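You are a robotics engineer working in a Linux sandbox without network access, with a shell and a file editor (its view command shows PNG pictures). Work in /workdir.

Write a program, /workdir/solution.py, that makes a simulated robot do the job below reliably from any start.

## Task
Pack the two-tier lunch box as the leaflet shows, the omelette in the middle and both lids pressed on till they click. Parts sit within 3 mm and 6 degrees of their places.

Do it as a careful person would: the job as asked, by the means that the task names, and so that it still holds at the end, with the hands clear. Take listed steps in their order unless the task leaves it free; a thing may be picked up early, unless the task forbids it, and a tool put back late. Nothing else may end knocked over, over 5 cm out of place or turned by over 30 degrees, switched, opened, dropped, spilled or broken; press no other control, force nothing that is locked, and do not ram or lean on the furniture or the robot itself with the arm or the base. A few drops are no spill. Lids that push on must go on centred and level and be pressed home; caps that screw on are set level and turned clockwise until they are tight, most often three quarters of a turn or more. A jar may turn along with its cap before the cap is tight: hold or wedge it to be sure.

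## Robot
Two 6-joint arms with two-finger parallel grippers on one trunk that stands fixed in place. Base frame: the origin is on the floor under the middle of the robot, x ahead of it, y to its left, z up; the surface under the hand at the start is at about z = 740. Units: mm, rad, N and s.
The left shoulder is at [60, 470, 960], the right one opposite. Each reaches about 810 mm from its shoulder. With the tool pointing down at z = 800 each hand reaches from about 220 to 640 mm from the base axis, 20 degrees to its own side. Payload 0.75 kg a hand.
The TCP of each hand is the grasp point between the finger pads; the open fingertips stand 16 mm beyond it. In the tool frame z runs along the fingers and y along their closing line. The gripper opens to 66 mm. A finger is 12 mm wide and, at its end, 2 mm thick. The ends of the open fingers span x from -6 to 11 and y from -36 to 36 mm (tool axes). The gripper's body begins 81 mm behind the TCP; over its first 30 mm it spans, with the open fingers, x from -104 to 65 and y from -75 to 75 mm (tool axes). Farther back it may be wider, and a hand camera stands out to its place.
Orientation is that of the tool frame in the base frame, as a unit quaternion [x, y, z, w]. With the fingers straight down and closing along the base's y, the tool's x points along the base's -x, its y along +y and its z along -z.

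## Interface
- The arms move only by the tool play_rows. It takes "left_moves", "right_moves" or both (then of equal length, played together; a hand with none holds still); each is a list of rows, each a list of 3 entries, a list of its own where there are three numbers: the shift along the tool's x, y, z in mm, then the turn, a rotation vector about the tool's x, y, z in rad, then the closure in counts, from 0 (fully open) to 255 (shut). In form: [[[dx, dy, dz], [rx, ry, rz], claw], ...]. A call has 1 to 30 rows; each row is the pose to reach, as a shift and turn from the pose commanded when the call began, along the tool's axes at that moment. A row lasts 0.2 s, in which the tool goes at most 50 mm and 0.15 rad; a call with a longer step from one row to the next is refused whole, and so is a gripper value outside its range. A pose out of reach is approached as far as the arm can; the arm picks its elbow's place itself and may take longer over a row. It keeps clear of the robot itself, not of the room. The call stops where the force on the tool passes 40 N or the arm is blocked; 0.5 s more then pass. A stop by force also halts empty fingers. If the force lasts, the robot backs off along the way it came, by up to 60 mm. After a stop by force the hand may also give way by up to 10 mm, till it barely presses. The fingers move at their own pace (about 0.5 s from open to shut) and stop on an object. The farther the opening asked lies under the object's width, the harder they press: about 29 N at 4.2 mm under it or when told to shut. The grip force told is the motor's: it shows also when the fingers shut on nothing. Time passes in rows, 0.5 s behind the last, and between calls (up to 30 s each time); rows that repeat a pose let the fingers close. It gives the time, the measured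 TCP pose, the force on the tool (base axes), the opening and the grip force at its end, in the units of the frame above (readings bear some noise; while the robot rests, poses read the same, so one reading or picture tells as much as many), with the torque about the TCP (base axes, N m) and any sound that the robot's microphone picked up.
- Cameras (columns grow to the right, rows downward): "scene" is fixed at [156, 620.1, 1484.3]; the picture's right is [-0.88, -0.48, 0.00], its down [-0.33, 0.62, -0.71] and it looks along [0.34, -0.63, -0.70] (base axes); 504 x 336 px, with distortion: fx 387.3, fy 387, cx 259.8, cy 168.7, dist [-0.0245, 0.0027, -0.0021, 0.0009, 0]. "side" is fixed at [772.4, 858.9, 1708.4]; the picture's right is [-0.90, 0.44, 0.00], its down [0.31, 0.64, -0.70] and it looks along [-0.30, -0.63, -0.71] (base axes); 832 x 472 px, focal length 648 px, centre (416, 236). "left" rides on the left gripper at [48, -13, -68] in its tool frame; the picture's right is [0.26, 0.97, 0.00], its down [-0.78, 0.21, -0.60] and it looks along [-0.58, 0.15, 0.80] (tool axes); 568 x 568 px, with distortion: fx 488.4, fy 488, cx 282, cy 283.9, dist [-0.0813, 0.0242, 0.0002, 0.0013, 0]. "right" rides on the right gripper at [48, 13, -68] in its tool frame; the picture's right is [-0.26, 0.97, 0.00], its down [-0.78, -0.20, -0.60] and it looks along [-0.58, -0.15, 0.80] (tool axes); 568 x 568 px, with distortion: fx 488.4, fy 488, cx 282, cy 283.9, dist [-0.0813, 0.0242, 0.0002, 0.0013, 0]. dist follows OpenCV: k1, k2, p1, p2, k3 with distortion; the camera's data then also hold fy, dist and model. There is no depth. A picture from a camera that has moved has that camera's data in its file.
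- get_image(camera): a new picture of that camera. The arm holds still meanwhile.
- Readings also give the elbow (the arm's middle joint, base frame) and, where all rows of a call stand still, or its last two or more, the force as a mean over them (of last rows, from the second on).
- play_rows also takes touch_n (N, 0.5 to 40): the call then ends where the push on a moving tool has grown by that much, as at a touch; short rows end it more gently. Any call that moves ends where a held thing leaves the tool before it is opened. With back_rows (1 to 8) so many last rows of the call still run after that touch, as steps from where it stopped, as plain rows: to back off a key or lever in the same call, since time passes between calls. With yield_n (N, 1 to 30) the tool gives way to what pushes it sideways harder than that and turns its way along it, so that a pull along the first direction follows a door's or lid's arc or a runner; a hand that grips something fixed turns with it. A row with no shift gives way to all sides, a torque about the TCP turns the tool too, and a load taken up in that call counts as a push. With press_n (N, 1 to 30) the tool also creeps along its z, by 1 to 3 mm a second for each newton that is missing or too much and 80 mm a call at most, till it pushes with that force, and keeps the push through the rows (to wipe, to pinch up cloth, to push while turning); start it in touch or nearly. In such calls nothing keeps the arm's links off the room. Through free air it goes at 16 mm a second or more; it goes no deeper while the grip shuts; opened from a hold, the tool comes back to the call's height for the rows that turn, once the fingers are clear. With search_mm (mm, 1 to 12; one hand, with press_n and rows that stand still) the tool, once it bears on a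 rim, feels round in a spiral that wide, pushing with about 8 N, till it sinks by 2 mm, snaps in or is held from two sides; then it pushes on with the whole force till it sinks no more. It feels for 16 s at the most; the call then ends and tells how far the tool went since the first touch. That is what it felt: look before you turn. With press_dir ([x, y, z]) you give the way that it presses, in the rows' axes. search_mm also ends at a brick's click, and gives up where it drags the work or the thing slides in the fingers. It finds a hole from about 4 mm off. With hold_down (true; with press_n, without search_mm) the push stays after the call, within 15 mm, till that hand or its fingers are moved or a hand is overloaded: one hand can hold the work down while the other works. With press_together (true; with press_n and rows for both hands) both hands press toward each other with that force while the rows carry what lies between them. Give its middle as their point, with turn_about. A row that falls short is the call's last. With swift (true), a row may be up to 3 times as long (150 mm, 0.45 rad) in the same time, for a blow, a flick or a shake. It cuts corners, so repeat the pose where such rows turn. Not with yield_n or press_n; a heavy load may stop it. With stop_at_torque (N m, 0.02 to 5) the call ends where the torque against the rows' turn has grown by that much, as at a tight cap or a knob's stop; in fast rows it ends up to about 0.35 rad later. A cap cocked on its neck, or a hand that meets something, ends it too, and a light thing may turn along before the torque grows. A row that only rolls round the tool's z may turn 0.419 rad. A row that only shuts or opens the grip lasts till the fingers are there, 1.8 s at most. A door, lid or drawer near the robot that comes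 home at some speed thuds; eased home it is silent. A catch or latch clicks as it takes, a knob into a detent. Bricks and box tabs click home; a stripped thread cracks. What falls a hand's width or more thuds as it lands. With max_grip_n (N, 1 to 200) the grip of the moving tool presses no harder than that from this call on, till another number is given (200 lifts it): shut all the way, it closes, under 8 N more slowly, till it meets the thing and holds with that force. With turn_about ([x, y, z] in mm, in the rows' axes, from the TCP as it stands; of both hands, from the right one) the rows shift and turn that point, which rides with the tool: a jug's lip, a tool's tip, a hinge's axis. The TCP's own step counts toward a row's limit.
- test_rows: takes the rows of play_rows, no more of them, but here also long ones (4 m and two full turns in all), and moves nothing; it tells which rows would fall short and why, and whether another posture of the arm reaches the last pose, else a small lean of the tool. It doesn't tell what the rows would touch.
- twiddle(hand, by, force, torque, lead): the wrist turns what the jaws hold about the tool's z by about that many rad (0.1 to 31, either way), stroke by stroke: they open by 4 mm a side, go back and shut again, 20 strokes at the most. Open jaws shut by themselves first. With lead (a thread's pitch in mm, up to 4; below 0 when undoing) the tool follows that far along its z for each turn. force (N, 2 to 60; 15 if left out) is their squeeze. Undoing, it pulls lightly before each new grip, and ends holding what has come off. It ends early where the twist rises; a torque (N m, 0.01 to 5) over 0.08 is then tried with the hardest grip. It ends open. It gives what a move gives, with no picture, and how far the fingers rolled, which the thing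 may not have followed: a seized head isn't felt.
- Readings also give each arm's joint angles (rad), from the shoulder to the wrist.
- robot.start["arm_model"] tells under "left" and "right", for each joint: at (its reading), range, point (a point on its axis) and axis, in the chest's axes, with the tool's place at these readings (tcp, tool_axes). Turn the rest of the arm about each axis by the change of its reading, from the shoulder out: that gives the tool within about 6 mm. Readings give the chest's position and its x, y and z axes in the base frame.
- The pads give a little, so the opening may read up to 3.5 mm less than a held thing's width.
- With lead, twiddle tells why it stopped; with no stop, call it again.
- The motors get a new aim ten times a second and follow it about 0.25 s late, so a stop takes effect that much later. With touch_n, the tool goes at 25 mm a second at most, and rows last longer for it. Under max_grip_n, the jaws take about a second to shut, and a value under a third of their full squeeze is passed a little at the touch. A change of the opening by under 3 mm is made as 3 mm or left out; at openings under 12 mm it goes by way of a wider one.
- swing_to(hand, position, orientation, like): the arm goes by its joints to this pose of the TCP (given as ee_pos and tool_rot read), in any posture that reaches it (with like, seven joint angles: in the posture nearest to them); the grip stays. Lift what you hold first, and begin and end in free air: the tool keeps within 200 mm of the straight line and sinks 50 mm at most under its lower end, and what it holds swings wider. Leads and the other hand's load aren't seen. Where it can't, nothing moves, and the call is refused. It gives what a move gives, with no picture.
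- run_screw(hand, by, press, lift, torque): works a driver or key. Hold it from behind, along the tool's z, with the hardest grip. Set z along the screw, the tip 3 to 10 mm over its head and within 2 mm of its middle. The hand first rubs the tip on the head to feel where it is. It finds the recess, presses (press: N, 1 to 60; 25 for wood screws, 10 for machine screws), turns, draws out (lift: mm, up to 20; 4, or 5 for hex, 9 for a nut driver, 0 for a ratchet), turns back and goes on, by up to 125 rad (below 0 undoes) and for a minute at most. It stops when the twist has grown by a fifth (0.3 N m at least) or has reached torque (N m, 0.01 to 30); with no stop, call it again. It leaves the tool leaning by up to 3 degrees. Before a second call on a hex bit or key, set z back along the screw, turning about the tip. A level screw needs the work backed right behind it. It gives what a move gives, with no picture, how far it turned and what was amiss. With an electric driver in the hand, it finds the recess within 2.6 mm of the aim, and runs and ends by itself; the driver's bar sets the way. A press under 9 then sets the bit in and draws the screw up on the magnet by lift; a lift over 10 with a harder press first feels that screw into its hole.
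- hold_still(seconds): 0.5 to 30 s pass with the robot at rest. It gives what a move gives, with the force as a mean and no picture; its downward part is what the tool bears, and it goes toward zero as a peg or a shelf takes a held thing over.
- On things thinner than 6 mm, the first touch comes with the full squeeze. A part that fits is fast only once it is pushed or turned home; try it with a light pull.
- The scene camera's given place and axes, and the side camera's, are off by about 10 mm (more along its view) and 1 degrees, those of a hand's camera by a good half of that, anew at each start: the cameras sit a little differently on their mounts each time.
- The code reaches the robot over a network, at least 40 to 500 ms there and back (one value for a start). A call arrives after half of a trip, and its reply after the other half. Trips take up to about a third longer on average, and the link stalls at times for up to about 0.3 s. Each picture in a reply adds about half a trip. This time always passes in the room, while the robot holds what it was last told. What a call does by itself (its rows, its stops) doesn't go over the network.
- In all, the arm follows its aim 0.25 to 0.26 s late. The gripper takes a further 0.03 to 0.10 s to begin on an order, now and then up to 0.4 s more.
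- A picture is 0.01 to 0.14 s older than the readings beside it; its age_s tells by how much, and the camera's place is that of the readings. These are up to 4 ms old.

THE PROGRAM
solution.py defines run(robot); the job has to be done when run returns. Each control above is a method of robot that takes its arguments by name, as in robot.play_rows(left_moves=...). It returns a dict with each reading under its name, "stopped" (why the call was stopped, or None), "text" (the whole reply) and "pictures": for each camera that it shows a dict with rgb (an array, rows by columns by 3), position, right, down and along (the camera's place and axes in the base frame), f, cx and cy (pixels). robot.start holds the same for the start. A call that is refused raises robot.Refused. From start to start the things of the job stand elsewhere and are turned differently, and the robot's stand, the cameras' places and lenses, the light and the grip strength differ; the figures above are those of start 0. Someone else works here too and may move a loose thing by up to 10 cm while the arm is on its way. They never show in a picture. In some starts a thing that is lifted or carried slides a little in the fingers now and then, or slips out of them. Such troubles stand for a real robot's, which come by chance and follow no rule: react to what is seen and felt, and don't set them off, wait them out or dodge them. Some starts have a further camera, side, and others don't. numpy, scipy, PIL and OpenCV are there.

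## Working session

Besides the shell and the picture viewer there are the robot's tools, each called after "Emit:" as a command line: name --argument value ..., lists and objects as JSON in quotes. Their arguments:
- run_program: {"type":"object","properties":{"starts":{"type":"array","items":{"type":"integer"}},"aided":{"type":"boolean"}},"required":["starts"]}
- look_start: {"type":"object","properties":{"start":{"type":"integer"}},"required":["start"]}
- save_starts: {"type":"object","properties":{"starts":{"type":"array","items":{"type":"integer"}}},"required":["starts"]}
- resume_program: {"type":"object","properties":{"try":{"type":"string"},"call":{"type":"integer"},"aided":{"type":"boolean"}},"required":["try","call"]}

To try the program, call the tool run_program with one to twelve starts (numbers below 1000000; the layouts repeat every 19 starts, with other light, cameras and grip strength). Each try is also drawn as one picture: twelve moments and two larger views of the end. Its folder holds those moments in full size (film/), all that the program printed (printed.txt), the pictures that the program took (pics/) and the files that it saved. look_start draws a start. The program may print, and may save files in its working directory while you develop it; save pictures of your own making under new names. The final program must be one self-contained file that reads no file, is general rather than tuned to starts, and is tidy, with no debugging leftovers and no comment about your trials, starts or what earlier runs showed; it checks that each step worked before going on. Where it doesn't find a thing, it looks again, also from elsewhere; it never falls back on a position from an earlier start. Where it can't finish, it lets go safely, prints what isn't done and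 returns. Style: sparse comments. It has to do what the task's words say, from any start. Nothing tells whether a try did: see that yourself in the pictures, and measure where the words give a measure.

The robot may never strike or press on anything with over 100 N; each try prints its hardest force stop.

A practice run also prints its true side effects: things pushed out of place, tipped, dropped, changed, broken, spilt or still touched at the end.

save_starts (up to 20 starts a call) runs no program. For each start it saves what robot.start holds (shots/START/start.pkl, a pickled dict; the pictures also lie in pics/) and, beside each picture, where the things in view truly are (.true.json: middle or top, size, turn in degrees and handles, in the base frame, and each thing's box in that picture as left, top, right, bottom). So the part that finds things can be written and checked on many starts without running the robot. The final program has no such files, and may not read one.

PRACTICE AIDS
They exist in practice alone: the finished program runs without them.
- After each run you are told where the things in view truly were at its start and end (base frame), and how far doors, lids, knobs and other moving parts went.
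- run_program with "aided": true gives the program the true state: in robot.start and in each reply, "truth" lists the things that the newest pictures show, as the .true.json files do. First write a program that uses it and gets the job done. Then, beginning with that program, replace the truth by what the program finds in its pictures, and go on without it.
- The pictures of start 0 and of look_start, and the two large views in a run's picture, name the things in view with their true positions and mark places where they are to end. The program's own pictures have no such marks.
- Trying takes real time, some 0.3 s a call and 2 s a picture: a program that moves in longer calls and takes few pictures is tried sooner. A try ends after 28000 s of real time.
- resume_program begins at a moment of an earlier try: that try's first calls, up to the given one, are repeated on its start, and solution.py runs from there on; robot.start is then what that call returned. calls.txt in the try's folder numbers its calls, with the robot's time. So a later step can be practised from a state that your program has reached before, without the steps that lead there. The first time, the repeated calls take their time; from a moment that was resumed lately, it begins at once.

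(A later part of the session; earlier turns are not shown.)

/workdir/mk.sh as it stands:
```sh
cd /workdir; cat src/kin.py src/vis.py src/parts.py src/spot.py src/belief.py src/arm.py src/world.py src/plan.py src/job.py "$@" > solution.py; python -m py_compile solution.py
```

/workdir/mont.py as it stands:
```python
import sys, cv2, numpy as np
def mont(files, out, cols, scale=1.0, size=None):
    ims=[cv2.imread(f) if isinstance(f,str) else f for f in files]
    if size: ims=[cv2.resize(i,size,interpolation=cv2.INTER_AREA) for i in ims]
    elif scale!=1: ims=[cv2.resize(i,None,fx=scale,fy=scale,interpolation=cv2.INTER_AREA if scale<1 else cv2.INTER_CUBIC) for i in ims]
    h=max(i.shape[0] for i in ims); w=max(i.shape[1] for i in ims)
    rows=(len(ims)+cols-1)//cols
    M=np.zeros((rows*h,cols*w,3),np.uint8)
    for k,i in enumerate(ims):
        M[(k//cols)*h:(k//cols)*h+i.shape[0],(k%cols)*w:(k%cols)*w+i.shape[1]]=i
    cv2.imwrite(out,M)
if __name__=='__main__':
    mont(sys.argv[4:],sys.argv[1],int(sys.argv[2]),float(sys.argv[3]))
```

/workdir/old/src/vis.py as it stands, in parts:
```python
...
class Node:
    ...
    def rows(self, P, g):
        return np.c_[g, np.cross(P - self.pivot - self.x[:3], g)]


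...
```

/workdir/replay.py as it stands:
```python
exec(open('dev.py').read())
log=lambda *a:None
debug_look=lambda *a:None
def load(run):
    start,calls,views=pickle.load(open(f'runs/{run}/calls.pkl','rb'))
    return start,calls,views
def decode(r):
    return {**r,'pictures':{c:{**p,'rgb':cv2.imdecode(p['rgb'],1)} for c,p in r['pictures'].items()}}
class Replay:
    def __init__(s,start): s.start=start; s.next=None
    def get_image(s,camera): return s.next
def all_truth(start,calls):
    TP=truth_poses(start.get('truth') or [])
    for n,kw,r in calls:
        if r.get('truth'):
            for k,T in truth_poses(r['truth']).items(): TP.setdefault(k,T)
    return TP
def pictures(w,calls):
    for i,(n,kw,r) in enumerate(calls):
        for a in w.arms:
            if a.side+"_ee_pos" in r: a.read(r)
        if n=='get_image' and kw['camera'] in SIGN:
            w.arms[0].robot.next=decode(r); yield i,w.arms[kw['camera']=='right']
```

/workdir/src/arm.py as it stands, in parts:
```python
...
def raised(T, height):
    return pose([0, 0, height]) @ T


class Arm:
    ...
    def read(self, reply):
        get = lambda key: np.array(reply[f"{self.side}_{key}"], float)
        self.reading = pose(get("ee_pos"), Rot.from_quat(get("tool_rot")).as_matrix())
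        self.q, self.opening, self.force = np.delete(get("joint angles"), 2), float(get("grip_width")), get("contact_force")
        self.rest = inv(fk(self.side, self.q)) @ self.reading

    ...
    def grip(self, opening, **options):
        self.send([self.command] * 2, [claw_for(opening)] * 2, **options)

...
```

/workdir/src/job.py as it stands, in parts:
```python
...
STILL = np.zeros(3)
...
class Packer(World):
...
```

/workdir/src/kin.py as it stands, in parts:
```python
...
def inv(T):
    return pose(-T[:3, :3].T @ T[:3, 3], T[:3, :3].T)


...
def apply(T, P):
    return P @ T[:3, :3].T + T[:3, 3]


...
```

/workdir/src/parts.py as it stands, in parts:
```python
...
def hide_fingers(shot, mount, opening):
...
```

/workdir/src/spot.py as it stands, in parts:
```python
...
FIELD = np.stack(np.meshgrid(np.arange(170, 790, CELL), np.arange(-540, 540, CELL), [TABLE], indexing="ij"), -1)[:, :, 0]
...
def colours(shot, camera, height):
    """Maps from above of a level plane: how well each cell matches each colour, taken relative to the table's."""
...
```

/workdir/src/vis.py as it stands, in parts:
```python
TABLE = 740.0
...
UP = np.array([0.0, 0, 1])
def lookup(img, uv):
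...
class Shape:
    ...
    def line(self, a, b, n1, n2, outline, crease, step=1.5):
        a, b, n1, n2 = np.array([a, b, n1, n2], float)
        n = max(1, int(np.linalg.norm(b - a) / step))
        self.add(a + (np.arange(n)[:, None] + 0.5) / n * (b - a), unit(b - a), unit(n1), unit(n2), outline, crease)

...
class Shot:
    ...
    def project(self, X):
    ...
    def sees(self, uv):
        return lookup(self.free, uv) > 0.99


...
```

Emit:
run_program --starts '[38,39,40,41,42,43,44,45]' --aided true

```text
start 38: the program ran to its end; ended at 733 s after 347 calls; force stops 0; side effects: none; picture: runs/010_start38/film.png
truly, at the start (base frame, mm): rice tier middle [552.0, -45.0, 761.0], turned -129.0 degrees; upper tier middle [523.0, 299.0, 756.0], turned 74.0 degrees; divider middle [377.0, 281.0, 770.0], turned 177.0 degrees; divider middle [375.0, 239.0, 770.0], turned 177.0 degrees; bean cup middle [400.0, -12.0, 761.0], turned -163.0 degrees; omelette cup middle [365.0, -127.0, 761.0], turned 177.0 degrees; tomato cup middle [568.0, -193.0, 761.0], turned -32.0 degrees; inner lid middle [495.0, 104.0, 749.0], turned 176.0 degrees; lunch box lid middle [434.0, -307.0, 754.0], turned 134.0 degrees; divider rack middle [376.0, 260.0, 751.0], turned -93.0 degrees; filter spout middle [375.0, 428.0, 811.0], turned -90.0 degrees; spout stand middle [375.0, 475.0, 753.0], turned -90.0 degrees; filter housing middle [550.0, 475.0, 805.0], turned 90.0 degrees; cartridge stopper middle [375.0, 515.0, 771.0], turned 90.0 degrees; leaflet middle [768.0, -32.0, 873.0], turned -87.0 degrees
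truly, at the end (base frame, mm): rice tier middle [277.0, 1.0, 761.0], turned -89.0 degrees; upper tier middle [277.0, 1.0, 803.0], turned 91.0 degrees; divider middle [277.0, 27.0, 812.0], turned -180.0 degrees; divider middle [278.0, -27.0, 812.0], turned -180.0 degrees; bean cup middle [277.0, 56.0, 812.0], turned -89.0 degrees; omelette cup middle [277.0, 1.0, 812.0], turned -180.0 degrees; tomato cup middle [279.0, -53.0, 812.0], turned 0.0 degrees; inner lid middle [277.0, 0.0, 786.0], turned 90.0 degrees; lunch box lid middle [277.0, 1.0, 826.0], turned 91.0 degrees; filter spout middle [375.0, 428.0, 811.0], turned -90.0 degrees; divider rack middle [376.0, 261.0, 751.0], turned -93.0 degrees; spout stand middle [375.0, 475.0, 753.0], turned -90.0 degrees; cartridge stopper middle [375.0, 515.0, 771.0], turned 90.0 degrees; filter housing middle [550.0, 475.0, 805.0], turned 90.0 degrees; brass flame ring middle [415.0, -630.0, 747.0], turned 90.0 degrees; water filter base middle [504.0, 660.0, 769.0], turned -90.0 degrees
The lunch box is packed.

start 39: the program ran to its end; ended at 1071 s after 539 calls; force stops 0; side effects: none; picture: runs/010_start39/film.png
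truly, at the start (base frame, mm): rice tier middle [517.0, -118.0, 761.0], turned 83.0 degrees; upper tier middle [434.0, 225.0, 756.0], turned -165.0 degrees; divider middle [307.0, 33.0, 770.0], turned 173.0 degrees; divider middle [302.0, -8.0, 770.0], turned 173.0 degrees; bean cup middle [395.0, -164.0, 761.0], turned 64.0 degrees; omelette cup middle [239.0, -274.0, 761.0], turned 48.0 degrees; tomato cup middle [409.0, -35.0, 761.0], turned -139.0 degrees; inner lid middle [440.0, 107.0, 749.0], turned -174.0 degrees; lunch box lid middle [384.0, -318.0, 754.0], turned -136.0 degrees; divider rack middle [305.0, 12.0, 751.0], turned -97.0 degrees; filter spout middle [325.0, 328.0, 811.0], turned -90.0 degrees; leaflet middle [716.0, -138.0, 873.0], turned -95.0 degrees
truly, at the end (base frame, mm): rice tier middle [396.0, 1.0, 761.0], turned 90.0 degrees; upper tier middle [396.0, 1.0, 803.0], turned 90.0 degrees; divider middle [397.0, -26.0, 812.0], turned -180.0 degrees; divider middle [397.0, 27.0, 812.0], turned -180.0 degrees; bean cup middle [397.0, -52.0, 812.0], turned 90.0 degrees; omelette cup middle [397.0, 0.0, 812.0], turned 90.0 degrees; tomato cup middle [397.0, 55.0, 812.0], turned -90.0 degrees; inner lid middle [396.0, 0.0, 786.0], turned 90.0 degrees; lunch box lid middle [396.0, 1.0, 826.0], turned -90.0 degrees; filter spout middle [325.0, 328.0, 811.0], turned -90.0 degrees; cartridge stopper middle [325.0, 415.0, 771.0], turned 90.0 degrees; spout stand middle [325.0, 375.0, 753.0], turned -90.0 degrees; filter housing middle [500.0, 375.0, 805.0], turned 90.0 degrees; divider rack middle [304.0, 12.0, 751.0], turned -97.0 degrees
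Trouble: the left arm was stopped: stopped in row 12 (left hand): the held thing left the tool; the commanded pose is now the measured one.
Trouble: the left arm was stopped: stopped in row 4 (left hand): the held thing left the tool; the commanded pose is now the measured one.
Trouble: the right arm was stopped: stopped in row 4 (right hand): the held thing left the tool; the commanded pose is now the measured one.
The lunch box is packed.

start 40: the program ran to its end; ended at 521 s after 265 calls; force stops 0; side effects: lb low on the floor; picture: runs/010_start40/film.png
truly, at the start (base frame, mm): rice tier middle [552.0, -133.0, 761.0], turned -48.0 degrees; upper tier middle [562.0, 240.0, 756.0], turned 101.0 degrees; divider middle [410.0, 165.0, 770.0], turned -151.0 degrees; divider middle [430.0, 128.0, 770.0], turned -151.0 degrees; bean cup middle [689.0, -284.0, 761.0], turned 158.0 degrees; omelette cup middle [526.0, 19.0, 761.0], turned -8.0 degrees; tomato cup middle [403.0, -109.0, 761.0], turned 24.0 degrees; inner lid middle [621.0, 101.0, 749.0], turned 178.0 degrees; lunch box lid middle [471.0, -272.0, 754.0], turned 3.0 degrees; divider rack middle [420.0, 147.0, 751.0], turned -61.0 degrees; filter spout middle [475.0, 378.0, 811.0], turned -90.0 degrees
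truly, at the end (base frame, mm): rice tier middle [394.0, -166.0, 21.0], turned -97.0 degrees; upper tier middle [562.0, 240.0, 756.0], turned 101.0 degrees; divider middle [410.0, 165.0, 770.0], turned -151.0 degrees; divider middle [430.0, 128.0, 770.0], turned -151.0 degrees; bean cup middle [689.0, -284.0, 761.0], turned 158.0 degrees; omelette cup middle [526.0, 19.0, 761.0], turned -8.0 degrees; tomato cup middle [403.0, -109.0, 761.0], turned 24.0 degrees; inner lid middle [621.0, 101.0, 749.0], turned 178.0 degrees; lunch box lid middle [471.0, -272.0, 754.0], turned 3.0 degrees; filter spout middle [475.0, 378.0, 811.0], turned -90.0 degrees; cartridge stopper middle [475.0, 465.0, 771.0], turned 90.0 degrees; spout stand middle [475.0, 425.0, 753.0], turned -90.0 degrees; divider rack middle [420.0, 147.0, 751.0], turned -61.0 degrees; filter housing middle [650.0, 425.0, 805.0], turned 90.0 degrees
Trouble: the rice isn't where it was.
Trouble: can't find the rice.
Trouble: can't find the rice.
Trouble: can't find the rice.
Trouble: can't find the rice.
Trouble: can't find the rice.
Not packed: inner, upper, divider1, divider2, bean, omelette, tomato, lid.

start 41: the program ran to its end; ended at 521 s after 268 calls; force stops 0; side effects: lb low on the floor; picture: runs/010_start41/film.png
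truly, at the start (base frame, mm): rice tier middle [519.0, -28.0, 761.0], turned -16.0 degrees; upper tier middle [601.0, 251.0, 756.0], turned 112.0 degrees; divider middle [438.0, 216.0, 770.0], turned -173.0 degrees; divider middle [443.0, 175.0, 770.0], turned -173.0 degrees; bean cup middle [465.0, -288.0, 761.0], turned -50.0 degrees; omelette cup middle [362.0, 19.0, 761.0], turned 135.0 degrees; tomato cup middle [381.0, -109.0, 761.0], turned 158.0 degrees; inner lid middle [531.0, 103.0, 749.0], turned 179.0 degrees; lunch box lid middle [606.0, -249.0, 754.0], turned -64.0 degrees; divider rack middle [441.0, 196.0, 751.0], turned -83.0 degrees; filter spout middle [425.0, 378.0, 811.0], turned -90.0 degrees; spout stand middle [425.0, 425.0, 753.0], turned -90.0 degrees
truly, at the end (base frame, mm): rice tier middle [481.0, 11.0, 21.0], turned 130.0 degrees; upper tier middle [601.0, 251.0, 756.0], turned 112.0 degrees; divider middle [438.0, 216.0, 770.0], turned -173.0 degrees; divider middle [443.0, 175.0, 770.0], turned -173.0 degrees; bean cup middle [465.0, -288.0, 761.0], turned -50.0 degrees; omelette cup middle [362.0, 19.0, 761.0], turned 135.0 degrees; tomato cup middle [381.0, -109.0, 761.0], turned 158.0 degrees; inner lid middle [531.0, 103.0, 749.0], turned 179.0 degrees; lunch box lid middle [606.0, -249.0, 754.0], turned -64.0 degrees; filter spout middle [425.0, 378.0, 811.0], turned -90.0 degrees; cartridge stopper middle [425.0, 465.0, 771.0], turned 90.0 degrees; spout stand middle [425.0, 425.0, 753.0], turned -90.0 degrees; divider rack middle [441.0, 196.0, 751.0], turned -83.0 degrees; filter housing middle [600.0, 425.0, 805.0], turned 90.0 degrees; water filter base middle [554.0, 610.0, 769.0], turned -90.0 degrees
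Trouble: the rice isn't where it was.
Trouble: can't find the rice.
Trouble: can't find the rice.
Trouble: can't find the rice.
Trouble: can't find the rice.
Trouble: can't find the rice.
Not packed: inner, upper, divider1, divider2, bean, omelette, tomato, lid.

start 42: the program ran to its end; ended at 682 s after 395 calls; force stops 0; side effects: none; picture: runs/010_start42/film.png
truly, at the start (base frame, mm): rice tier middle [513.0, -52.0, 761.0], turned 79.0 degrees; upper tier middle [625.0, 291.0, 756.0], turned -2.0 degrees; divider middle [436.0, 205.0, 770.0], turned 157.0 degrees; divider middle [419.0, 167.0, 770.0], turned 157.0 degrees; bean cup middle [361.0, 76.0, 761.0], turned 138.0 degrees; omelette cup middle [386.0, -174.0, 761.0], turned 155.0 degrees; tomato cup middle [346.0, -277.0, 761.0], turned -78.0 degrees; inner lid middle [606.0, 142.0, 749.0], turned 171.0 degrees; lunch box lid middle [637.0, -101.0, 754.0], turned -86.0 degrees; divider rack middle [428.0, 186.0, 751.0], turned -113.0 degrees; filter spout middle [425.0, 378.0, 811.0], turned -90.0 degrees; spout stand middle [425.0, 425.0, 753.0], turned -90.0 degrees; cartridge stopper middle [425.0, 465.0, 771.0], turned 90.0 degrees; filter housing middle [600.0, 425.0, 805.0], turned 90.0 degrees
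truly, at the end (base frame, mm): rice tier middle [325.0, -26.0, 761.0], turned 0.0 degrees; upper tier middle [325.0, -27.0, 803.0], turned 0.0 degrees; divider middle [298.0, -27.0, 812.0], turned 90.0 degrees; divider middle [352.0, -27.0, 812.0], turned 90.0 degrees; bean cup middle [380.0, -27.0, 812.0], turned 180.0 degrees; omelette cup middle [327.0, -27.0, 812.0], turned 90.0 degrees; tomato cup middle [272.0, -27.0, 812.0], turned -90.0 degrees; inner lid middle [325.0, -26.0, 786.0], turned 180.0 degrees; lunch box lid middle [325.0, -27.0, 826.0], turned 0.0 degrees; filter spout middle [425.0, 378.0, 811.0], turned -90.0 degrees; cartridge stopper middle [425.0, 465.0, 771.0], turned 90.0 degrees; spout stand middle [425.0, 425.0, 753.0], turned -90.0 degrees; divider rack middle [428.0, 186.0, 751.0], turned -114.0 degrees; filter housing middle [600.0, 425.0, 805.0], turned 90.0 degrees; water filter base middle [554.0, 610.0, 769.0], turned -90.0 degrees
The lunch box is packed.

start 43: the program ran to its end; ended at 633 s after 286 calls; force stops 0; side effects: none; picture: runs/010_start43/film.png
truly, at the start (base frame, mm): rice tier middle [504.0, 16.0, 761.0], turned 93.0 degrees; upper tier middle [600.0, 374.0, 756.0], turned -97.0 degrees; divider middle [508.0, 261.0, 770.0], turned 151.0 degrees; divider middle [487.0, 224.0, 770.0], turned 151.0 degrees; bean cup middle [415.0, 26.0, 761.0], turned 171.0 degrees; omelette cup middle [381.0, 110.0, 761.0], turned 35.0 degrees; tomato cup middle [333.0, -27.0, 761.0], turned -3.0 degrees; inner lid middle [613.0, 174.0, 749.0], turned 96.0 degrees; lunch box lid middle [631.0, -100.0, 754.0], turned -72.0 degrees; divider rack middle [497.0, 243.0, 751.0], turned -119.0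 degrees
truly, at the end (base frame, mm): rice tier middle [188.0, 0.0, 67.0], turned -90.0 degrees; upper tier middle [600.0, 374.0, 756.0], turned -97.0 degrees; divider middle [508.0, 261.0, 770.0], turned 151.0 degrees; divider middle [487.0, 224.0, 770.0], turned 151.0 degrees; bean cup middle [415.0, 26.0, 761.0], turned 171.0 degrees; omelette cup middle [381.0, 110.0, 761.0], turned 35.0 degrees; tomato cup middle [393.0, -77.0, 761.0], turned 0.0 degrees; inner lid middle [613.0, 174.0, 749.0], turned 96.0 degrees; lunch box lid middle [631.0, -100.0, 754.0], turned -72.0 degrees; filter spout middle [425.0, 528.0, 811.0], turned -90.0 degrees; divider rack middle [497.0, 243.0, 751.0], turned -119.0 degrees; brass flame ring middle [465.0, -530.0, 747.0], turned 90.0 degrees; spout stand middle [425.0, 575.0, 753.0], turned -90.0 degrees; cartridge stopper middle [425.0, 615.0, 771.0], turned 90.0 degrees; burner head middle [465.0, -625.0, 755.0], turned 90.0 degrees; filter housing middle [600.0, 575.0, 805.0], turned 90.0 degrees
Trouble: the rice isn't where it was.
Trouble: can't find the rice.
Trouble: can't find the rice.
Trouble: can't find the rice.
Trouble: can't find the rice.
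Trouble: can't find the rice.
Not packed: inner, upper, divider1, divider2, bean, omelette, tomato, lid.

start 44: the program ran to its end; ended at 1054 s after 506 calls; force stops 0; side effects: none; picture: runs/010_start44/film.png
truly, at the start (base frame, mm): rice tier middle [583.0, -22.0, 761.0], turned -14.0 degrees; upper tier middle [533.0, 316.0, 756.0], turned 172.0 degrees; divider middle [317.0, 169.0, 770.0], turned -177.0 degrees; divider middle [319.0, 128.0, 770.0], turned -177.0 degrees; bean cup middle [300.0, -103.0, 761.0], turned -160.0 degrees; omelette cup middle [399.0, -30.0, 761.0], turned 22.0 degrees; tomato cup middle [608.0, -138.0, 761.0], turned -109.0 degrees; inner lid middle [530.0, 185.0, 749.0], turned -158.0 degrees; lunch box lid middle [520.0, -262.0, 754.0], turned 83.0 degrees; divider rack middle [318.0, 148.0, 751.0], turned -87.0 degrees; filter spout middle [375.0, 428.0, 811.0], turned -90.0 degrees
truly, at the end (base frame, mm): rice tier middle [317.0, 8.0, 761.0], turned 167.0 degrees; upper tier middle [318.0, 8.0, 803.0], turned 167.0 degrees; divider middle [344.0, 3.0, 812.0], turned 77.0 degrees; divider middle [292.0, 14.0, 812.0], turned 77.0 degrees; bean cup middle [370.0, -4.0, 812.0], turned 167.0 degrees; omelette cup middle [319.0, 8.0, 812.0], turned -13.0 degrees; tomato cup middle [266.0, 20.0, 812.0], turned -13.0 degrees; inner lid middle [318.0, 8.0, 786.0], turned 167.0 degrees; lunch box lid middle [318.0, 9.0, 828.0], turned -13.0 degrees; filter spout middle [375.0, 428.0, 811.0], turned -90.0 degrees; spout stand middle [375.0, 475.0, 753.0], turned -90.0 degrees; cartridge stopper middle [375.0, 515.0, 771.0], turned 90.0 degrees; divider rack middle [318.0, 147.0, 751.0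], turned -87.0 degrees; filter housing middle [550.0, 475.0, 805.0], turned 90.0 degrees; brass flame ring middle [415.0, -630.0, 747.0], turned 90.0 degrees; water filter base middle [504.0, 660.0, 769.0], turned -90.0 degrees
Trouble: the fingers met something at the rice.
Trouble: the left arm was stopped: stopped in row 6 (left hand): the held thing left the tool; the commanded pose is now the measured one.
Trouble: the inner isn't where it was.
Trouble: the left arm was stopped: stopped in row 15 (left hand): the held thing left the tool; the commanded pose is now the measured one.
Trouble: the right arm was stopped: stopped in row 6 (right hand): the held thing left the tool; the commanded pose is now the measured one.
The lunch box is packed.

start 45: the program ran to its end; ended at 854 s after 409 calls; force stops 0; side effects: none; picture: runs/010_start45/film.png
truly, at the start (base frame, mm): rice tier middle [500.0, 80.0, 761.0], turned 170.0 degrees; upper tier middle [571.0, 411.0, 756.0], turned -165.0 degrees; divider middle [306.0, 279.0, 770.0], turned 169.0 degrees; divider middle [298.0, 237.0, 770.0], turned 169.0 degrees; bean cup middle [403.0, -71.0, 761.0], turned 37.0 degrees; omelette cup middle [303.0, 95.0, 761.0], turned -167.0 degrees; tomato cup middle [511.0, -21.0, 761.0], turned -115.0 degrees; inner lid middle [488.0, 193.0, 749.0], turned -179.0 degrees; lunch box lid middle [475.0, -228.0, 754.0], turned -60.0 degrees; divider rack middle [302.0, 258.0, 751.0], turned -101.0 degrees; filter spout middle [375.0, 478.0, 811.0], turned -90.0 degrees
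truly, at the end (base frame, mm): rice tier middle [321.0, -8.0, 761.0], turned 31.0 degrees; upper tier middle [322.0, -8.0, 803.0], turned 31.0 degrees; divider middle [346.0, 5.0, 812.0], turned 122.0 degrees; divider middle [300.0, -23.0, 812.0], turned 121.0 degrees; bean cup middle [277.0, -36.0, 812.0], turned 32.0 degrees; omelette cup middle [323.0, -9.0, 812.0], turned 121.0 degrees; tomato cup middle [368.0, 19.0, 812.0], turned -149.0 degrees; inner lid middle [322.0, -9.0, 786.0], turned 31.0 degrees; lunch box lid middle [322.0, -8.0, 828.0], turned -149.0 degrees; filter spout middle [375.0, 478.0, 811.0], turned -90.0 degrees; divider rack middle [305.0, 259.0, 751.0], turned -101.0 degrees; spout stand middle [375.0, 525.0, 753.0], turned -90.0 degrees; brass flame ring middle [415.0, -580.0, 747.0], turned 90.0 degrees; filter housing middle [550.0, 525.0, 805.0], turned 90.0 degrees; burner head middle [415.0, -675.0, 755.0], turned 90.0 degrees
The lunch box is packed.
```

```bash
cd /workdir && for s in 40 41 43; do grep -nE "site|fetch|aside|  down|TROUBLE|heard" runs/010_start$s/log.txt | head -8 | cut -c1-170; done; ls runs/010_start40/ov_* | head -16 | tr '\n' ' '; python mont.py v/a.png 3 0.6 $(for s in 40 41 43; do n=$(grep -m1 -E "TROUBLE" runs/010_start$s/log.txt | sed -E 's/\[([0-9]+)\].*/\1/'); ls runs/010_start$s/ov_* | awk -v n=$n '{k=substr($0,length($0)-7,4)+0; if(k<=n) a[++m]=$0} END{print a[4], a[m-1], a[m]}'; done)
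```

```text
71:[18] site [320.   0. 740.   0.   0.   0.] []
72:[18] fetch rice right 14.02472172914115 [  1.   0.  37.   0. 173.   0.]
76:[25]    down z 763.3 err [ 1.   0.4  2.6 -0.2  0.1 -0. ] F [-3.6 -2.3  1.1] open 66.0
85:[39]    down [[0.5, -0.7, -0.1], [0.5, -0.7, -0.0], [0.5, -0.7, 0.7], [0.5, -0.7, 0.7]]
86:[40]    >> None ['heard: thud, thud']
88:[43] TROUBLE the rice isn't where it was
114:[88] TROUBLE can't find the rice
140:[132] TROUBLE can't find the rice
76:[18] site [270.   0. 740.   0.   0.  90.] []
77:[18] fetch rice right 42.05145833636699 [ -2.6  -1.1  38.1  -1.  159.9   5.6]
81:[28]    down z 759.0 err [-1.2 -2.7 -3.1 -0.4  0.3 -0.3] F [-2.6 -3.2  1.3] open 65.9
89:[42]    down [[0.0, -0.1, -0.8], [-0.0, -0.1, -1.0], [0.0, 0.1, -0.3], [-0.0, 0.1, -0.5]]
90:[44]    >> None ['heard: thud, thud']
92:[46] TROUBLE the rice isn't where it was
123:[91] TROUBLE can't find the rice
154:[135] TROUBLE can't find the rice
74:[18] site [270.   0. 740.   0.   0.  90.] ['tomato']
75:[18] aside tomato right 1.8230902120940162 [   0.     3.    46.5  127.3 -127.3   -0. ] [390. -80. 740.   0.   0.   0.]
79:[26]    down z 773.1 err [ 1.2  0.4  2.6 -0.  -0.1 -0.1] F [0.6 0.3 1.8] open 58.1
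87:[36]    down [[1.1, 0.4, -0.3], [1.2, 0.4, 0.1], [1.1, 0.3, -0.2], [1.2, 0.3, 0.2]]
89:[40] fetch rice left 20.697473472428214 [ -6.8   0.   36.3 178.7  -0.   21.9]
93:[48]    down z 763.4 err [ 1.1 -1.2  2.  -0.2 -0.   0.1] F [ 0.4 -0.3  1.6] open 65.9
101:[61]    down [[2.4, -0.6, -0.5], [2.1, -0.6, -0.8], [2.4, 0.3, 0.2], [2.0, 0.3, -0.1]]
102:[63]    >> None ['heard: thud']
runs/010_start40/ov_0003.jpg runs/010_start40/ov_0005.jpg runs/010_start40/ov_0007.jpg runs/010_start40/ov_0009.jpg runs/010_start40/ov_0012.jpg runs/010_start40/ov_0014.jpg runs/010_start40/ov_0016.jpg runs/010_start40/ov_0018.jpg runs/010_start40/ov_0020.jpg runs/010_start40/ov_0022.jpg runs/010_start40/ov_0032.jpg runs/010_start40/ov_0036.jpg runs/010_start40/ov_0043.jpg runs/010_start40/ov_0048.jpg runs/010_start40/ov_0050.jpg runs/010_start40/ov_0052.jpg 
```

View /workdir/v/a.png

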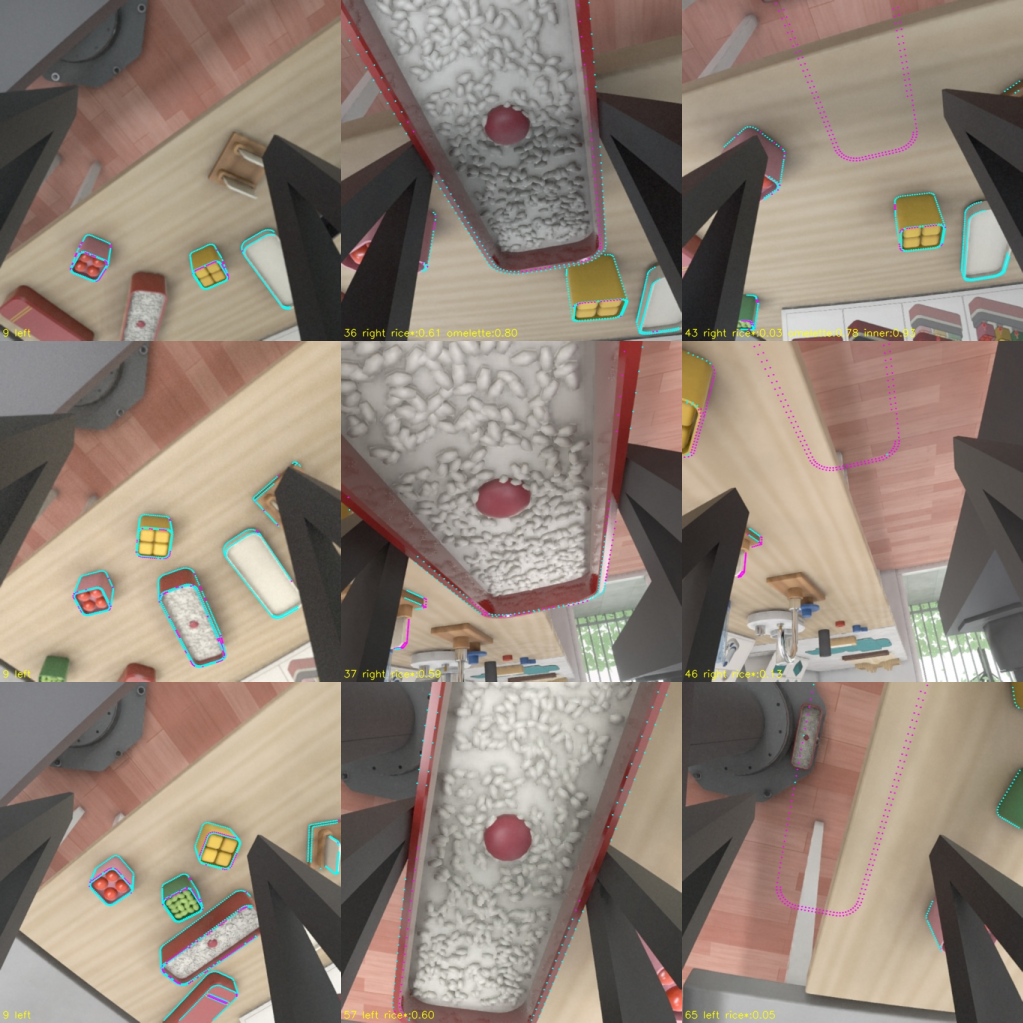

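```bash
cd /workdir && cat > t_edge.py <<'EOF'
exec(open('replay.py').read())
ims=[]; out={}
for s in range(38,46):
    start,calls,views=load(f'010_start{s}'); wood=0; seen=0
    for (n,side,cam,mount,op,*_) in views[:8]:
        shot=Shot(decode(calls[n-1][2])['pictures'][side]); hide_fingers(shot,mount,op)
        m=colours(shot,cam,TABLE); wood=wood+m['wood']; seen=seen+sum(m.values())
    out[s]=(wood,seen)
    im=np.where(seen[...,None]>0,(wood/np.maximum(seen,1e-3))[...,None]*255*np.ones(3),[120,60,0]).astype(np.uint8)
    ims.append(im[::-1,::-1].copy())
mont(ims,'v/a.png',4); pickle.dump(out,open('edge.pkl','wb'))
EOF
python t_edge.py
```

```text
(no output)
```

View /workdir/v/a.png

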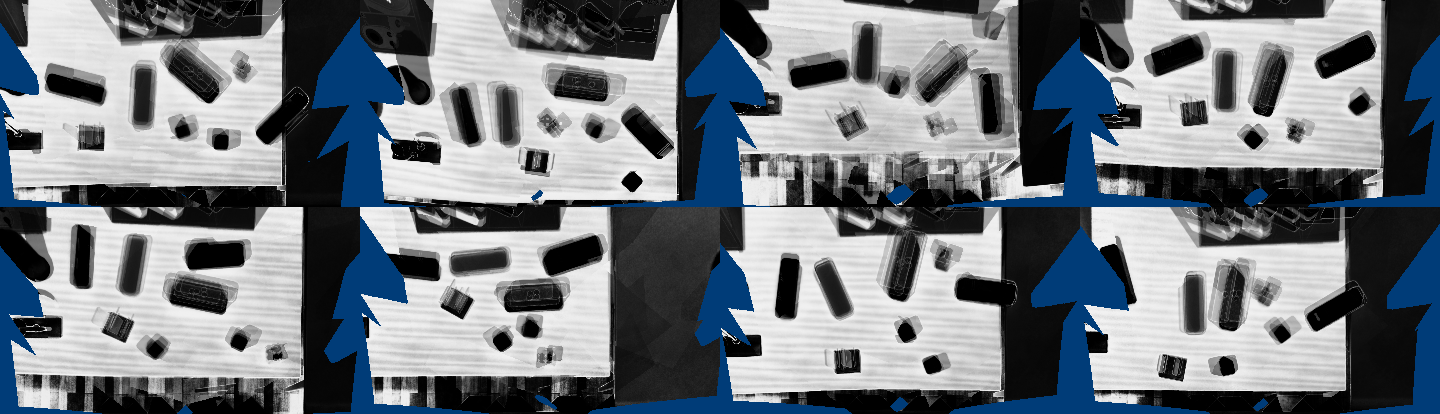

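```bash
cd /workdir && cat > t_edge.py <<'EOF'
exec(open('replay.py').read())
def oddness(shot,camera):
    X=apply(inv(camera),FIELD); uv=shot.project(X); seen,level=shot.sees(uv)&(X[...,2]>20),np.log(lookup(shot.rgb,uv)+10)
    table=seen&(np.abs(FIELD[...,:2]-[490,50])<[170,310]).all(2)
    d=level-np.median(level[table],0)
    return np.exp(-.5*(d.var(2)/.03**2+(d.mean(2)/.3)**2))*seen,seen
ims=[]
for s in range(38,46):
    start,calls,views=load(f'010_start{s}'); wood=0; seen=0
    for (n,side,cam,mount,op,*_) in views[:8]:
        shot=Shot(decode(calls[n-1][2])['pictures'][side]); hide_fingers(shot,mount,op)
        a,b=oddness(shot,cam); wood=wood+a; seen=seen+b
    share=wood/np.maximum(seen,1); mid=np.abs(FIELD[0,:,1])<220
    prof=np.percentile(share[:,mid],60,axis=1); col=np.percentile(share[60:150],70,axis=0)
    print(s,' '.join('%d'%(v*9.99) for v in prof[:90:2]),'|',''.join('%d'%(v*9.99) for v in col[::4]))
    ims.append((share*255).astype(np.uint8)[::-1,::-1,None].repeat(3,2))
mont(ims,'v/a.png',4)
EOF
python t_edge.py
```

```text
38 0 0 0 0 0 0 0 0 0 0 0 7 7 6 7 7 8 8 8 8 8 7 8 8 8 8 9 8 8 9 8 8 9 8 8 8 9 9 8 9 9 9 9 9 9 | 000000000000000000009999999999999999877997777899999854445899999998888889999999999998777500
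39 0 0 0 2 5 6 8 9 9 8 8 8 8 9 8 8 8 8 9 9 8 9 9 8 8 9 9 9 9 9 9 9 9 9 8 7 7 7 6 6 6 6 6 7 7 | 000000000009999998999999999997655689988777789999999887778999977788999999987678999888600000
40 0 0 0 0 0 0 0 0 0 0 0 0 0 0 0 0 0 0 0 0 0 0 0 0 0 1 4 5 9 8 8 8 9 8 8 8 8 8 8 8 8 8 8 8 8 | 000000000000000055766654468899988876567899999999999998888888899999999999999999999986000000
41 0 0 0 0 0 0 0 0 0 0 0 0 0 0 0 0 0 0 0 0 5 9 8 9 9 8 9 9 9 9 9 9 9 8 9 9 9 9 9 8 9 8 8 8 9 | 000000000000000999988889999999999999998899864458999988888899999899999999999999888632000000
42 0 0 0 0 0 0 0 0 0 0 0 0 0 0 0 0 0 0 1 7 8 8 8 9 8 9 9 9 9 9 9 9 8 8 8 8 8 8 8 8 8 9 9 9 9 | 000000000000000899999999999999998998888888888899999999999888899999999999999999885000000000
43 0 0 0 0 0 0 0 0 0 0 0 0 0 0 0 0 0 0 0 4 9 9 9 8 8 9 8 8 8 8 8 8 8 8 8 8 8 8 7 8 8 8 8 7 7 | 000000000000000000000000000077777788887666667567788876789999998888889999999999999999999800
44 0 0 0 0 0 0 0 0 0 0 0 0 8 8 9 9 8 8 9 9 8 8 9 8 7 8 8 8 8 8 8 9 9 9 9 9 9 9 8 9 9 9 9 9 9 | 000000000000000000007999999999999999999998865699999999999999888999999998888889998888800000
45 0 0 0 0 0 0 0 0 0 0 0 0 9 8 9 9 9 9 9 9 9 9 8 9 8 8 9 9 9 9 9 9 9 9 9 9 9 9 9 9 9 8 7 7 5 | 000000000000000000000000999999999999999999999999984003458998765599999999999999999982300000
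```

```bash
cd /workdir && for s in 38 44 45; do echo == $s; grep -E "press |heard|placed (inner|lid)|(inner|lid) true.* (78|82)[0-9]\.0\]" runs/010_start$s/log.txt | sed -E 's/look (left|right) .*\| (inner|lid) true/true/; s/\| rice.*//; s/err.*F/F/' | cut -c1-110 | awk '!/^\[[0-9]+\] true/ || !s[$4 $5 $7 $8]++'; done
```

```text
== 38
[63] true [275.0, -3.0, 786.0] 90.0 tilt 0 d [-4.6  2.3 -0.1]
[65]    >> None ['heard: snap']
[69]    placed inner [True, True] [0.7 0.3 1.6 0.4 0.1 0.2]
[71]    placed inner [True, True] [0.3 0.3 1.5 0.3 0.1 0.2]
[327] true [277.0, 1.0, 827.0] 91.0 tilt 0 d [-5.1  2.9  0.2]
[332] true [277.0, 1.0, 828.0] 90.0 tilt 0 d [-4.7  2.8 -0.5]
[333]    placed lid [True, True] [ 0.3  0.1  1.4  0.3 -0.1 -0. ]
[339]    press 5 z 841.4 F [-0.7 -0.5 11.4] open 0.0
[340]    >> None ['heard: snap']
[340]    press 10 z 840.2 F [-0.6 -1.8 14.4] open 0.0
[344] true [277.0, 1.0, 826.0] 91.0 tilt 0 d [-5.2  2.7  0.7]
[345]    placed lid [True, True] [ 0.2 -0.1  0.5  0.2 -0.2  0. ]
== 44
[177] true [316.0, 7.0, 789.0] 165.0 tilt 1 d [4.9 2.2 0.3]
[200] true [317.0, 8.0, 786.0] 166.0 tilt 1 d [4.1 1.9 1. ]
[202]    >> None ['heard: snap']
[205] true [316.0, 7.0, 786.0] 166.0 tilt 0 d [4.9 3.4 0.9]
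[206]    placed inner [True, True] [-0.2 -1.   2.3  0.3  0.  -0.4]
[208]    placed inner [True, True] [-0.1 -0.3  1.8  0.3  0.  -0.3]
[459]    >> stopped in row 6 (right hand): the held thing left the tool; the commanded pose is now the measure
[496] true [318.0, 8.0, 827.0] -13.0 tilt 0 d [5.4 3.8 0.2]
[497] true [318.0, 9.0, 827.0] -13.0 tilt 0 d [5.1 2.8 0.3]
[498]    >> None ['heard: snap']
[501] true [318.0, 9.0, 828.0] -13.0 tilt 0 d [ 5.2  3.2 -0.3]
[502]    placed lid [True, True] [ 0.3 -0.1  1.2  0.2 -0.2  0. ]
[504]    placed lid [True, True] [ 0.2 -0.3  0.9  0.2 -0.   0. ]
== 45
[91] true [320.0, -11.0, 789.0] 30.0 tilt 0 d [0.9 1.9 0.1]
[101] true [319.0, -10.0, 787.0] 30.0 tilt 0 d [1.6 1.1 2.5]
[112] true [320.0, -9.0, 789.0] 31.0 tilt 1 d [1.1 2.2 0.2]
[113] true [320.0, -9.0, 789.0] 31.0 tilt 2 d [1.  2.2 0.2]
[123] true [320.0, -8.0, 786.0] 31.0 tilt 1 d [1.4 1.5 0.7]
[125]    >> None ['heard: snap']
[128] true [320.0, -9.0, 786.0] 31.0 tilt 0 d [1.5 3.  0.6]
[129]    placed inner [True, True] [ 0.3  0.7  1.7 -0.3  0.3 -0.2]
[131]    placed inner [True, True] [-0.2  0.2  1.2 -0.5  0.3 -0.2]
[399] true [323.0, -9.0, 827.0] -149.0 tilt 0 d [1.4 3.4 0.4]
[400] true [323.0, -8.0, 827.0] -149.0 tilt 0 d [1.5 2.4 0.5]
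[401]    >> None ['heard: snap']
[404] true [322.0, -8.0, 828.0] -149.0 tilt 0 d [ 1.5  2.5 -0.4]
[405]    placed lid [True, True] [-0.3 -0.2  1.5  0.2 -0.1 -0.2]
[407]    placed lid [True, True] [-0.2  0.   1.2  0.2 -0.1 -0.2]
```

```bash
cd /workdir && cat > calls.py <<'EOF'
import sys,pickle,numpy as np
start,calls,views=pickle.load(open(f'runs/{sys.argv[1]}/calls.pkl','rb'))
names=sys.argv[4:] 
for i in range(int(sys.argv[2]),min(int(sys.argv[3]),len(calls))+1):
    n,kw,r=calls[i-1]
    if n=='get_image': print(i,'img',kw['camera'],[(t['name'][:5],t['centre'],t['foot_top_z'],t.get('tilt')) for t in r.get('truth',[]) if any(k in t['name'] for k in names)]); continue
    h='left' if 'left_moves' in kw else 'right'; rows=kw[h+'_moves']
    print(i,h[0],len(rows),'claw %.0f'%rows[-1][2],'t',r['clock'],'z',r[h+'_ee_pos'][2],'F',r[h+'_contact_force'],'w',r[h+'_grip_width'],[l for l in r['text'].split('\n') if not l.startswith(('left','right','chest','clock','truth'))])
EOF
python calls.py 010_start44 492 504 lid; python calls.py 010_start38 59 71 inner
```

```text
492 r 3 claw 255 t 1025.7 z 851.8 F [4.4, 7.8, -0.4] w 57.1 []
493 r 3 claw 255 t 1027.3 z 852.1 F [4.9, 8.1, -1.3] w 57.1 []
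494 r 9 claw 255 t 1030.0 z 844.2 F [-1.3, -2.6, 1.0] w 57.1 []
495 r 5 claw 255 t 1031.9 z 842.2 F [-1.4, -3.4, 6.2] w 57.1 []
496 img right [('inner', [318.0, 8.0, 786.0], [777.0, 795.0], 0), ('lunch', [318.0, 8.0, 827.0], [813.0, 842.0], 0)]
497 img left [('inner', [318.0, 8.0, 786.0], [777.0, 795.0], 0), ('lunch', [318.0, 9.0, 827.0], [813.0, 842.0], 0)]
498 r 2 claw 0 t 1035.2 z 837.6 F [1.0, 0.2, 1.7] w 65.9 ['heard: snap']
499 r 21 claw 0 t 1040.3 z 872.7 F [1.2, 1.2, -1.3] w 65.9 []
500 r 5 claw 0 t 1042.3 z 933.0 F [0.4, 1.5, -2.3] w 65.9 []
501 img left [('inner', [318.0, 8.0, 786.0], [777.0, 795.0], 0), ('lunch', [318.0, 9.0, 828.0], [814.0, 842.0], 0)]
502 img right [('inner', [318.0, 8.0, 786.0], [777.0, 795.0], 0), ('lunch', [318.0, 9.0, 828.0], [814.0, 842.0], 0)]
503 img left [('inner', [318.0, 8.0, 786.0], [777.0, 795.0], 0), ('lunch', [318.0, 9.0, 828.0], [814.0, 842.0], 0)]
504 img right [('inner', [318.0, 8.0, 786.0], [777.0, 795.0], 0), ('lunch', [318.0, 9.0, 828.0], [814.0, 842.0], 0)]
59 l 3 claw 255 t 155.9 z 807.4 F [-2.8, 4.7, 0.5] w 57.4 []
60 l 3 claw 255 t 157.4 z 807.1 F [-3.0, 5.9, -0.4] w 57.4 []
61 l 7 claw 255 t 159.7 z 799.8 F [0.1, -1.3, 1.4] w 57.4 []
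62 l 7 claw 255 t 162.1 z 798.3 F [-1.6, 1.8, 9.4] w 57.4 []
63 img left [('inner', [275.0, -3.0, 786.0], [777.0, 795.0], 0)]
64 img right [('inner', [275.0, -3.0, 786.0], [777.0, 795.0], 0)]
65 l 2 claw 0 t 165.4 z 793.2 F [0.0, -1.4, 0.6] w 66.0 ['heard: snap']
66 l 21 claw 0 t 170.6 z 822.5 F [0.5, 0.0, -2.9] w 66.0 []
67 l 5 claw 0 t 172.5 z 881.7 F [0.2, 0.5, -3.0] w 66.0 []
68 img left [('inner', [275.0, -3.0, 786.0], [777.0, 795.0], 0)]
69 img right [('inner', [275.0, -3.0, 786.0], [777.0, 795.0], 0)]
70 img left [('inner', [275.0, -3.0, 786.0], [777.0, 795.0], 0)]
71 img right [('inner', [275.0, -3.0, 786.0], [777.0, 795.0], 0)]
```

```bash
cd /workdir && python calls.py 008_start9 96 116 inner; python calls.py 008_start9 412 436 lunch | cut -c1-120; python calls.py 010_start38 325 345 lunch | cut -c1-120
```

```text
96 l 6 claw 255 t 146.7 z 803.1 F [0.8, 1.0, 11.6] w 57.1 []
97 img left [('inner', [322.0, 0.0, 786.0], [777.0, 795.0], 0)]
98 img right [('inner', [322.0, 0.0, 786.0], [777.0, 795.0], 0)]
99 l 2 claw 0 t 149.9 z 803.3 F [-0.8, 1.2, -0.2] w 66.1 []
100 l 19 claw 0 t 154.3 z 823.9 F [0.3, -0.7, -2.1] w 66.1 []
101 l 5 claw 0 t 155.9 z 883.8 F [0.1, -0.4, -3.1] w 66.1 []
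102 img left [('inner', [322.0, 0.0, 786.0], [777.0, 795.0], 0)]
103 img right [('inner', [322.0, 0.0, 786.0], [777.0, 795.0], 0)]
104 l 2 claw 255 t 158.2 z 884.8 F [-0.1, -1.2, -1.7] w 0.0 []
105 l 4 claw 255 t 159.5 z 828.1 F [1.2, 0.2, 2.1] w 0.0 []
106 l 6 claw 255 t 161.3 z 808.8 F [-0.6, 0.8, 1.4] w 0.0 []
107 l 3 claw 255 t 162.5 z 809.1 F [-3.3, 5.6, 0.8] w 0.0 []
108 l 6 claw 255 t 164.3 z 803.1 F [1.0, 0.4, 4.5] w 0.0 []
109 l 4 claw 255 t 165.7 z 803.0 F [-0.3, 1.4, 8.0] w 0.0 []
110 l 5 claw 255 t 167.2 z 802.8 F [0.7, 1.7, 13.8] w 0.0 []
111 l 4 claw 255 t 168.6 z 802.0 F [0.8, 0.3, 17.8] w 0.0 ['heard: snap']
112 l 14 claw 255 t 172.0 z 802.1 F [2.7, -6.4, -1.4] w 0.0 []
113 l 21 claw 255 t 176.8 z 852.1 F [0.4, -0.3, -2.9] w 0.0 []
114 l 2 claw 0 t 178.2 z 855.4 F [2.3, -4.4, -1.1] w 65.8 []
115 img left [('inner', [322.0, 0.0, 785.0], [776.0, 794.0], 0)]
116 img right [('inner', [322.0, 0.0, 785.0], [776.0, 794.0], 0)]
412 r 5 claw 255 t 647.7 z 834.3 F [-0.4, -0.2, 9.5] w 57.4 []
413 img right [('lunch', [325.0, 3.0, 826.0], [812.0, 840.0], 0)]
414 img left [('lunch', [325.0, 3.0, 826.0], [812.0, 840.0], 0)]
415 r 29 claw 255 t 655.0 z 875.0 F [1.0, 1.7, -3.3] w 57.4 []
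416 r 2 claw 0 t 656.1 z 876.4 F [1.0, 1.7, -2.2] w 66.1 []
417 r 15 claw 0 t 659.7 z 908.6 F [0.3, 0.6, -2.2] w 66.1 []
418 r 5 claw 0 t 661.3 z 969.0 F [-4.0, -7.5, -2.0] w 66.1 []
419 img right [('lunch', [324.0, 3.0, 826.0], [812.0, 840.0], 0)]
420 img left [('lunch', [324.0, 3.0, 826.0], [812.0, 840.0], 0)]
421 r 2 claw 255 t 663.4 z 969.0 F [-5.2, -8.1, -1.6] w 0.0 []
422 r 4 claw 255 t 664.8 z 918.0 F [4.7, 8.1, -0.1] w 0.0 []
423 r 5 claw 255 t 666.4 z 903.6 F [-0.1, 0.9, 1.9] w 0.0 []
424 r 6 claw 255 t 668.2 z 897.5 F [-0.3, 1.0, 0.9] w 0.0 []
425 r 5 claw 255 t 669.8 z 897.0 F [1.7, 3.8, 1.4] w 0.0 []
426 r 5 claw 255 t 671.3 z 892.5 F [0.6, 2.1, 1.7] w 0.0 []
427 r 6 claw 255 t 673.1 z 887.2 F [-4.3, -5.7, -0.5] w 0.0 []
428 r 13 claw 255 t 676.3 z 876.6 F [-2.3, -3.7, -1.2] w 0.0 []
429 r 24 claw 255 t 681.7 z 862.5 F [-1.7, -3.3, -1.6] w 0.0 []
430 r 30 claw 255 t 688.3 z 854.9 F [0.8, 2.6, 1.9] w 0.0 ['heard: snap']
431 r 6 claw 255 t 690.0 z 855.2 F [0.3, 1.4, -0.9] w 0.0 []
432 r 29 claw 255 t 696.4 z 897.4 F [-0.5, 0.6, -2.0] w 0.0 []
433 r 19 claw 255 t 700.8 z 947.0 F [0.0, 0.9, -2.4] w 0.0 []
434 r 2 claw 0 t 702.2 z 947.5 F [0.9, 0.8, -1.9] w 66.1 []
435 img right [('lunch', [325.0, 3.0, 825.0], [811.0, 839.0], 0)]
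436 img left [('lunch', [325.0, 3.0, 825.0], [811.0, 839.0], 0)]
325 r 5 claw 255 t 683.7 z 836.2 F [0.9, 1.0, 2.6] w 57.4 []
326 r 6 claw 255 t 685.8 z 835.2 F [0.0, 0.4, 9.4] w 57.4 []
327 img right [('lunch', [277.0, 1.0, 827.0], [813.0, 841.0], 0)]
328 img left [('lunch', [277.0, 1.0, 827.0], [813.0, 841.0], 0)]
329 r 2 claw 0 t 689.1 z 828.3 F [0.2, -1.6, 1.2] w 66.0 []
330 r 24 claw 0 t 694.8 z 867.4 F [-0.3, 0.4, -3.0] w 66.0 []
331 r 7 claw 0 t 697.2 z 926.7 F [0.6, 0.3, -3.4] w 66.0 []
332 img left [('lunch', [277.0, 1.0, 828.0], [814.0, 842.0], 0)]
333 img right [('lunch', [277.0, 1.0, 828.0], [814.0, 842.0], 0)]
334 r 2 claw 0 t 700.4 z 905.7 F [0.2, 1.7, 1.6] w 66.0 []
335 img right [('lunch', [277.0, 1.0, 828.0], [814.0, 842.0], 0)]
336 r 2 claw 255 t 703.2 z 902.8 F [0.0, -0.5, 1.8] w 0.0 []
337 r 13 claw 255 t 706.8 z 860.6 F [1.1, 0.2, 2.0] w 0.0 []
338 r 5 claw 255 t 708.7 z 856.5 F [-0.6, -1.8, 6.2] w 0.0 []
339 r 5 claw 255 t 710.6 z 856.3 F [-0.7, -0.5, 11.4] w 0.0 []
340 r 5 claw 255 t 712.5 z 855.2 F [-0.6, -1.8, 14.4] w 0.0 ['heard: snap']
341 r 9 claw 255 t 715.3 z 855.5 F [-0.8, -5.7, 2.4] w 0.0 []
342 r 25 claw 255 t 721.2 z 903.8 F [0.3, -0.8, -3.1] w 0.0 []
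343 r 2 claw 0 t 723.0 z 905.4 F [1.5, 3.5, -0.9] w 65.8 []
344 img left [('lunch', [277.0, 1.0, 826.0], [812.0, 840.0], 0)]
345 img right [('lunch', [277.0, 1.0, 826.0], [812.0, 840.0], 0)]
```

```bash
cd /workdir && for s in 39 42; do grep -E "press |heard" runs/010_start$s/log.txt | sed -E 's/err.*F/F/' | cut -c1-150; done; grep -iE "went|moved|snap|click" runs/010_start42/printed.txt runs/008_start9/printed.txt | head; cat runs/010_start42/printed.txt | head -c 600
```

```text
[128]    >> None ['heard: snap']
[528]    press 5 z 840.8 F [-2.9 -3.  10.3] open 0.0
[529]    press 10 z 840.8 F [-4.4 -6.4 11.5] open 0.0
[530]    press 15 z 840.7 F [ 5.2  5.5 12.8] open 0.0
[531]    press 20 z 840.7 F [-0.2 -1.  14.3] open 0.0
[532]    >> None ['heard: snap']
[532]    press 25 z 839.9 F [-6.2 -9.1 24.4] open 0.0
[87]    >> None ['heard: snap']
[385]    press 5 z 840.3 F [2.2 4.4 8.8] open 0.0
[386]    press 10 z 840.1 F [-0.7 -1.8 10.7] open 0.0
[387]    press 15 z 839.7 F [-0.3 -1.6 14.6] open 0.0
[388]    >> None ['heard: snap']
[388]    press 20 z 838.9 F [ 0.6  0.2 18.9] open 0.0
The lunch box is packed.
```

```bash
cd /workdir && cat > src/exp7.py <<'EOF'
def _run(robot):
    robot.start={**robot.start,'pictures':{c:robot.get_image(camera=c)['pictures'][c] for c in ('left','right')}}
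    w=Packer(robot); a=w.arms[0]
    def tr():
        print([(t['centre'],t['foot_top_z'],t.get('tilt')) for t in robot.get_image(camera='right')['truth'] if 'inner' in t['name']])
    tr(); a.grip(0,max_grip_n=200)
    T=a.reading.copy(); T[2,3]=800
    a.line(raised(T,12),6); a.line(raised(T,-2),4,STILL)
    for f in (5,10,15,20,25,30,34):
        a.line(raised(T,-2),4,-f*UP); print(f,a.reading[2,3],a.force[2],a.clicks)
    a.line(raised(T,40),6,STILL); tr()
EOF
sh mk.sh src/dbg.py src/exp7.py
```

```text
(no output)
```

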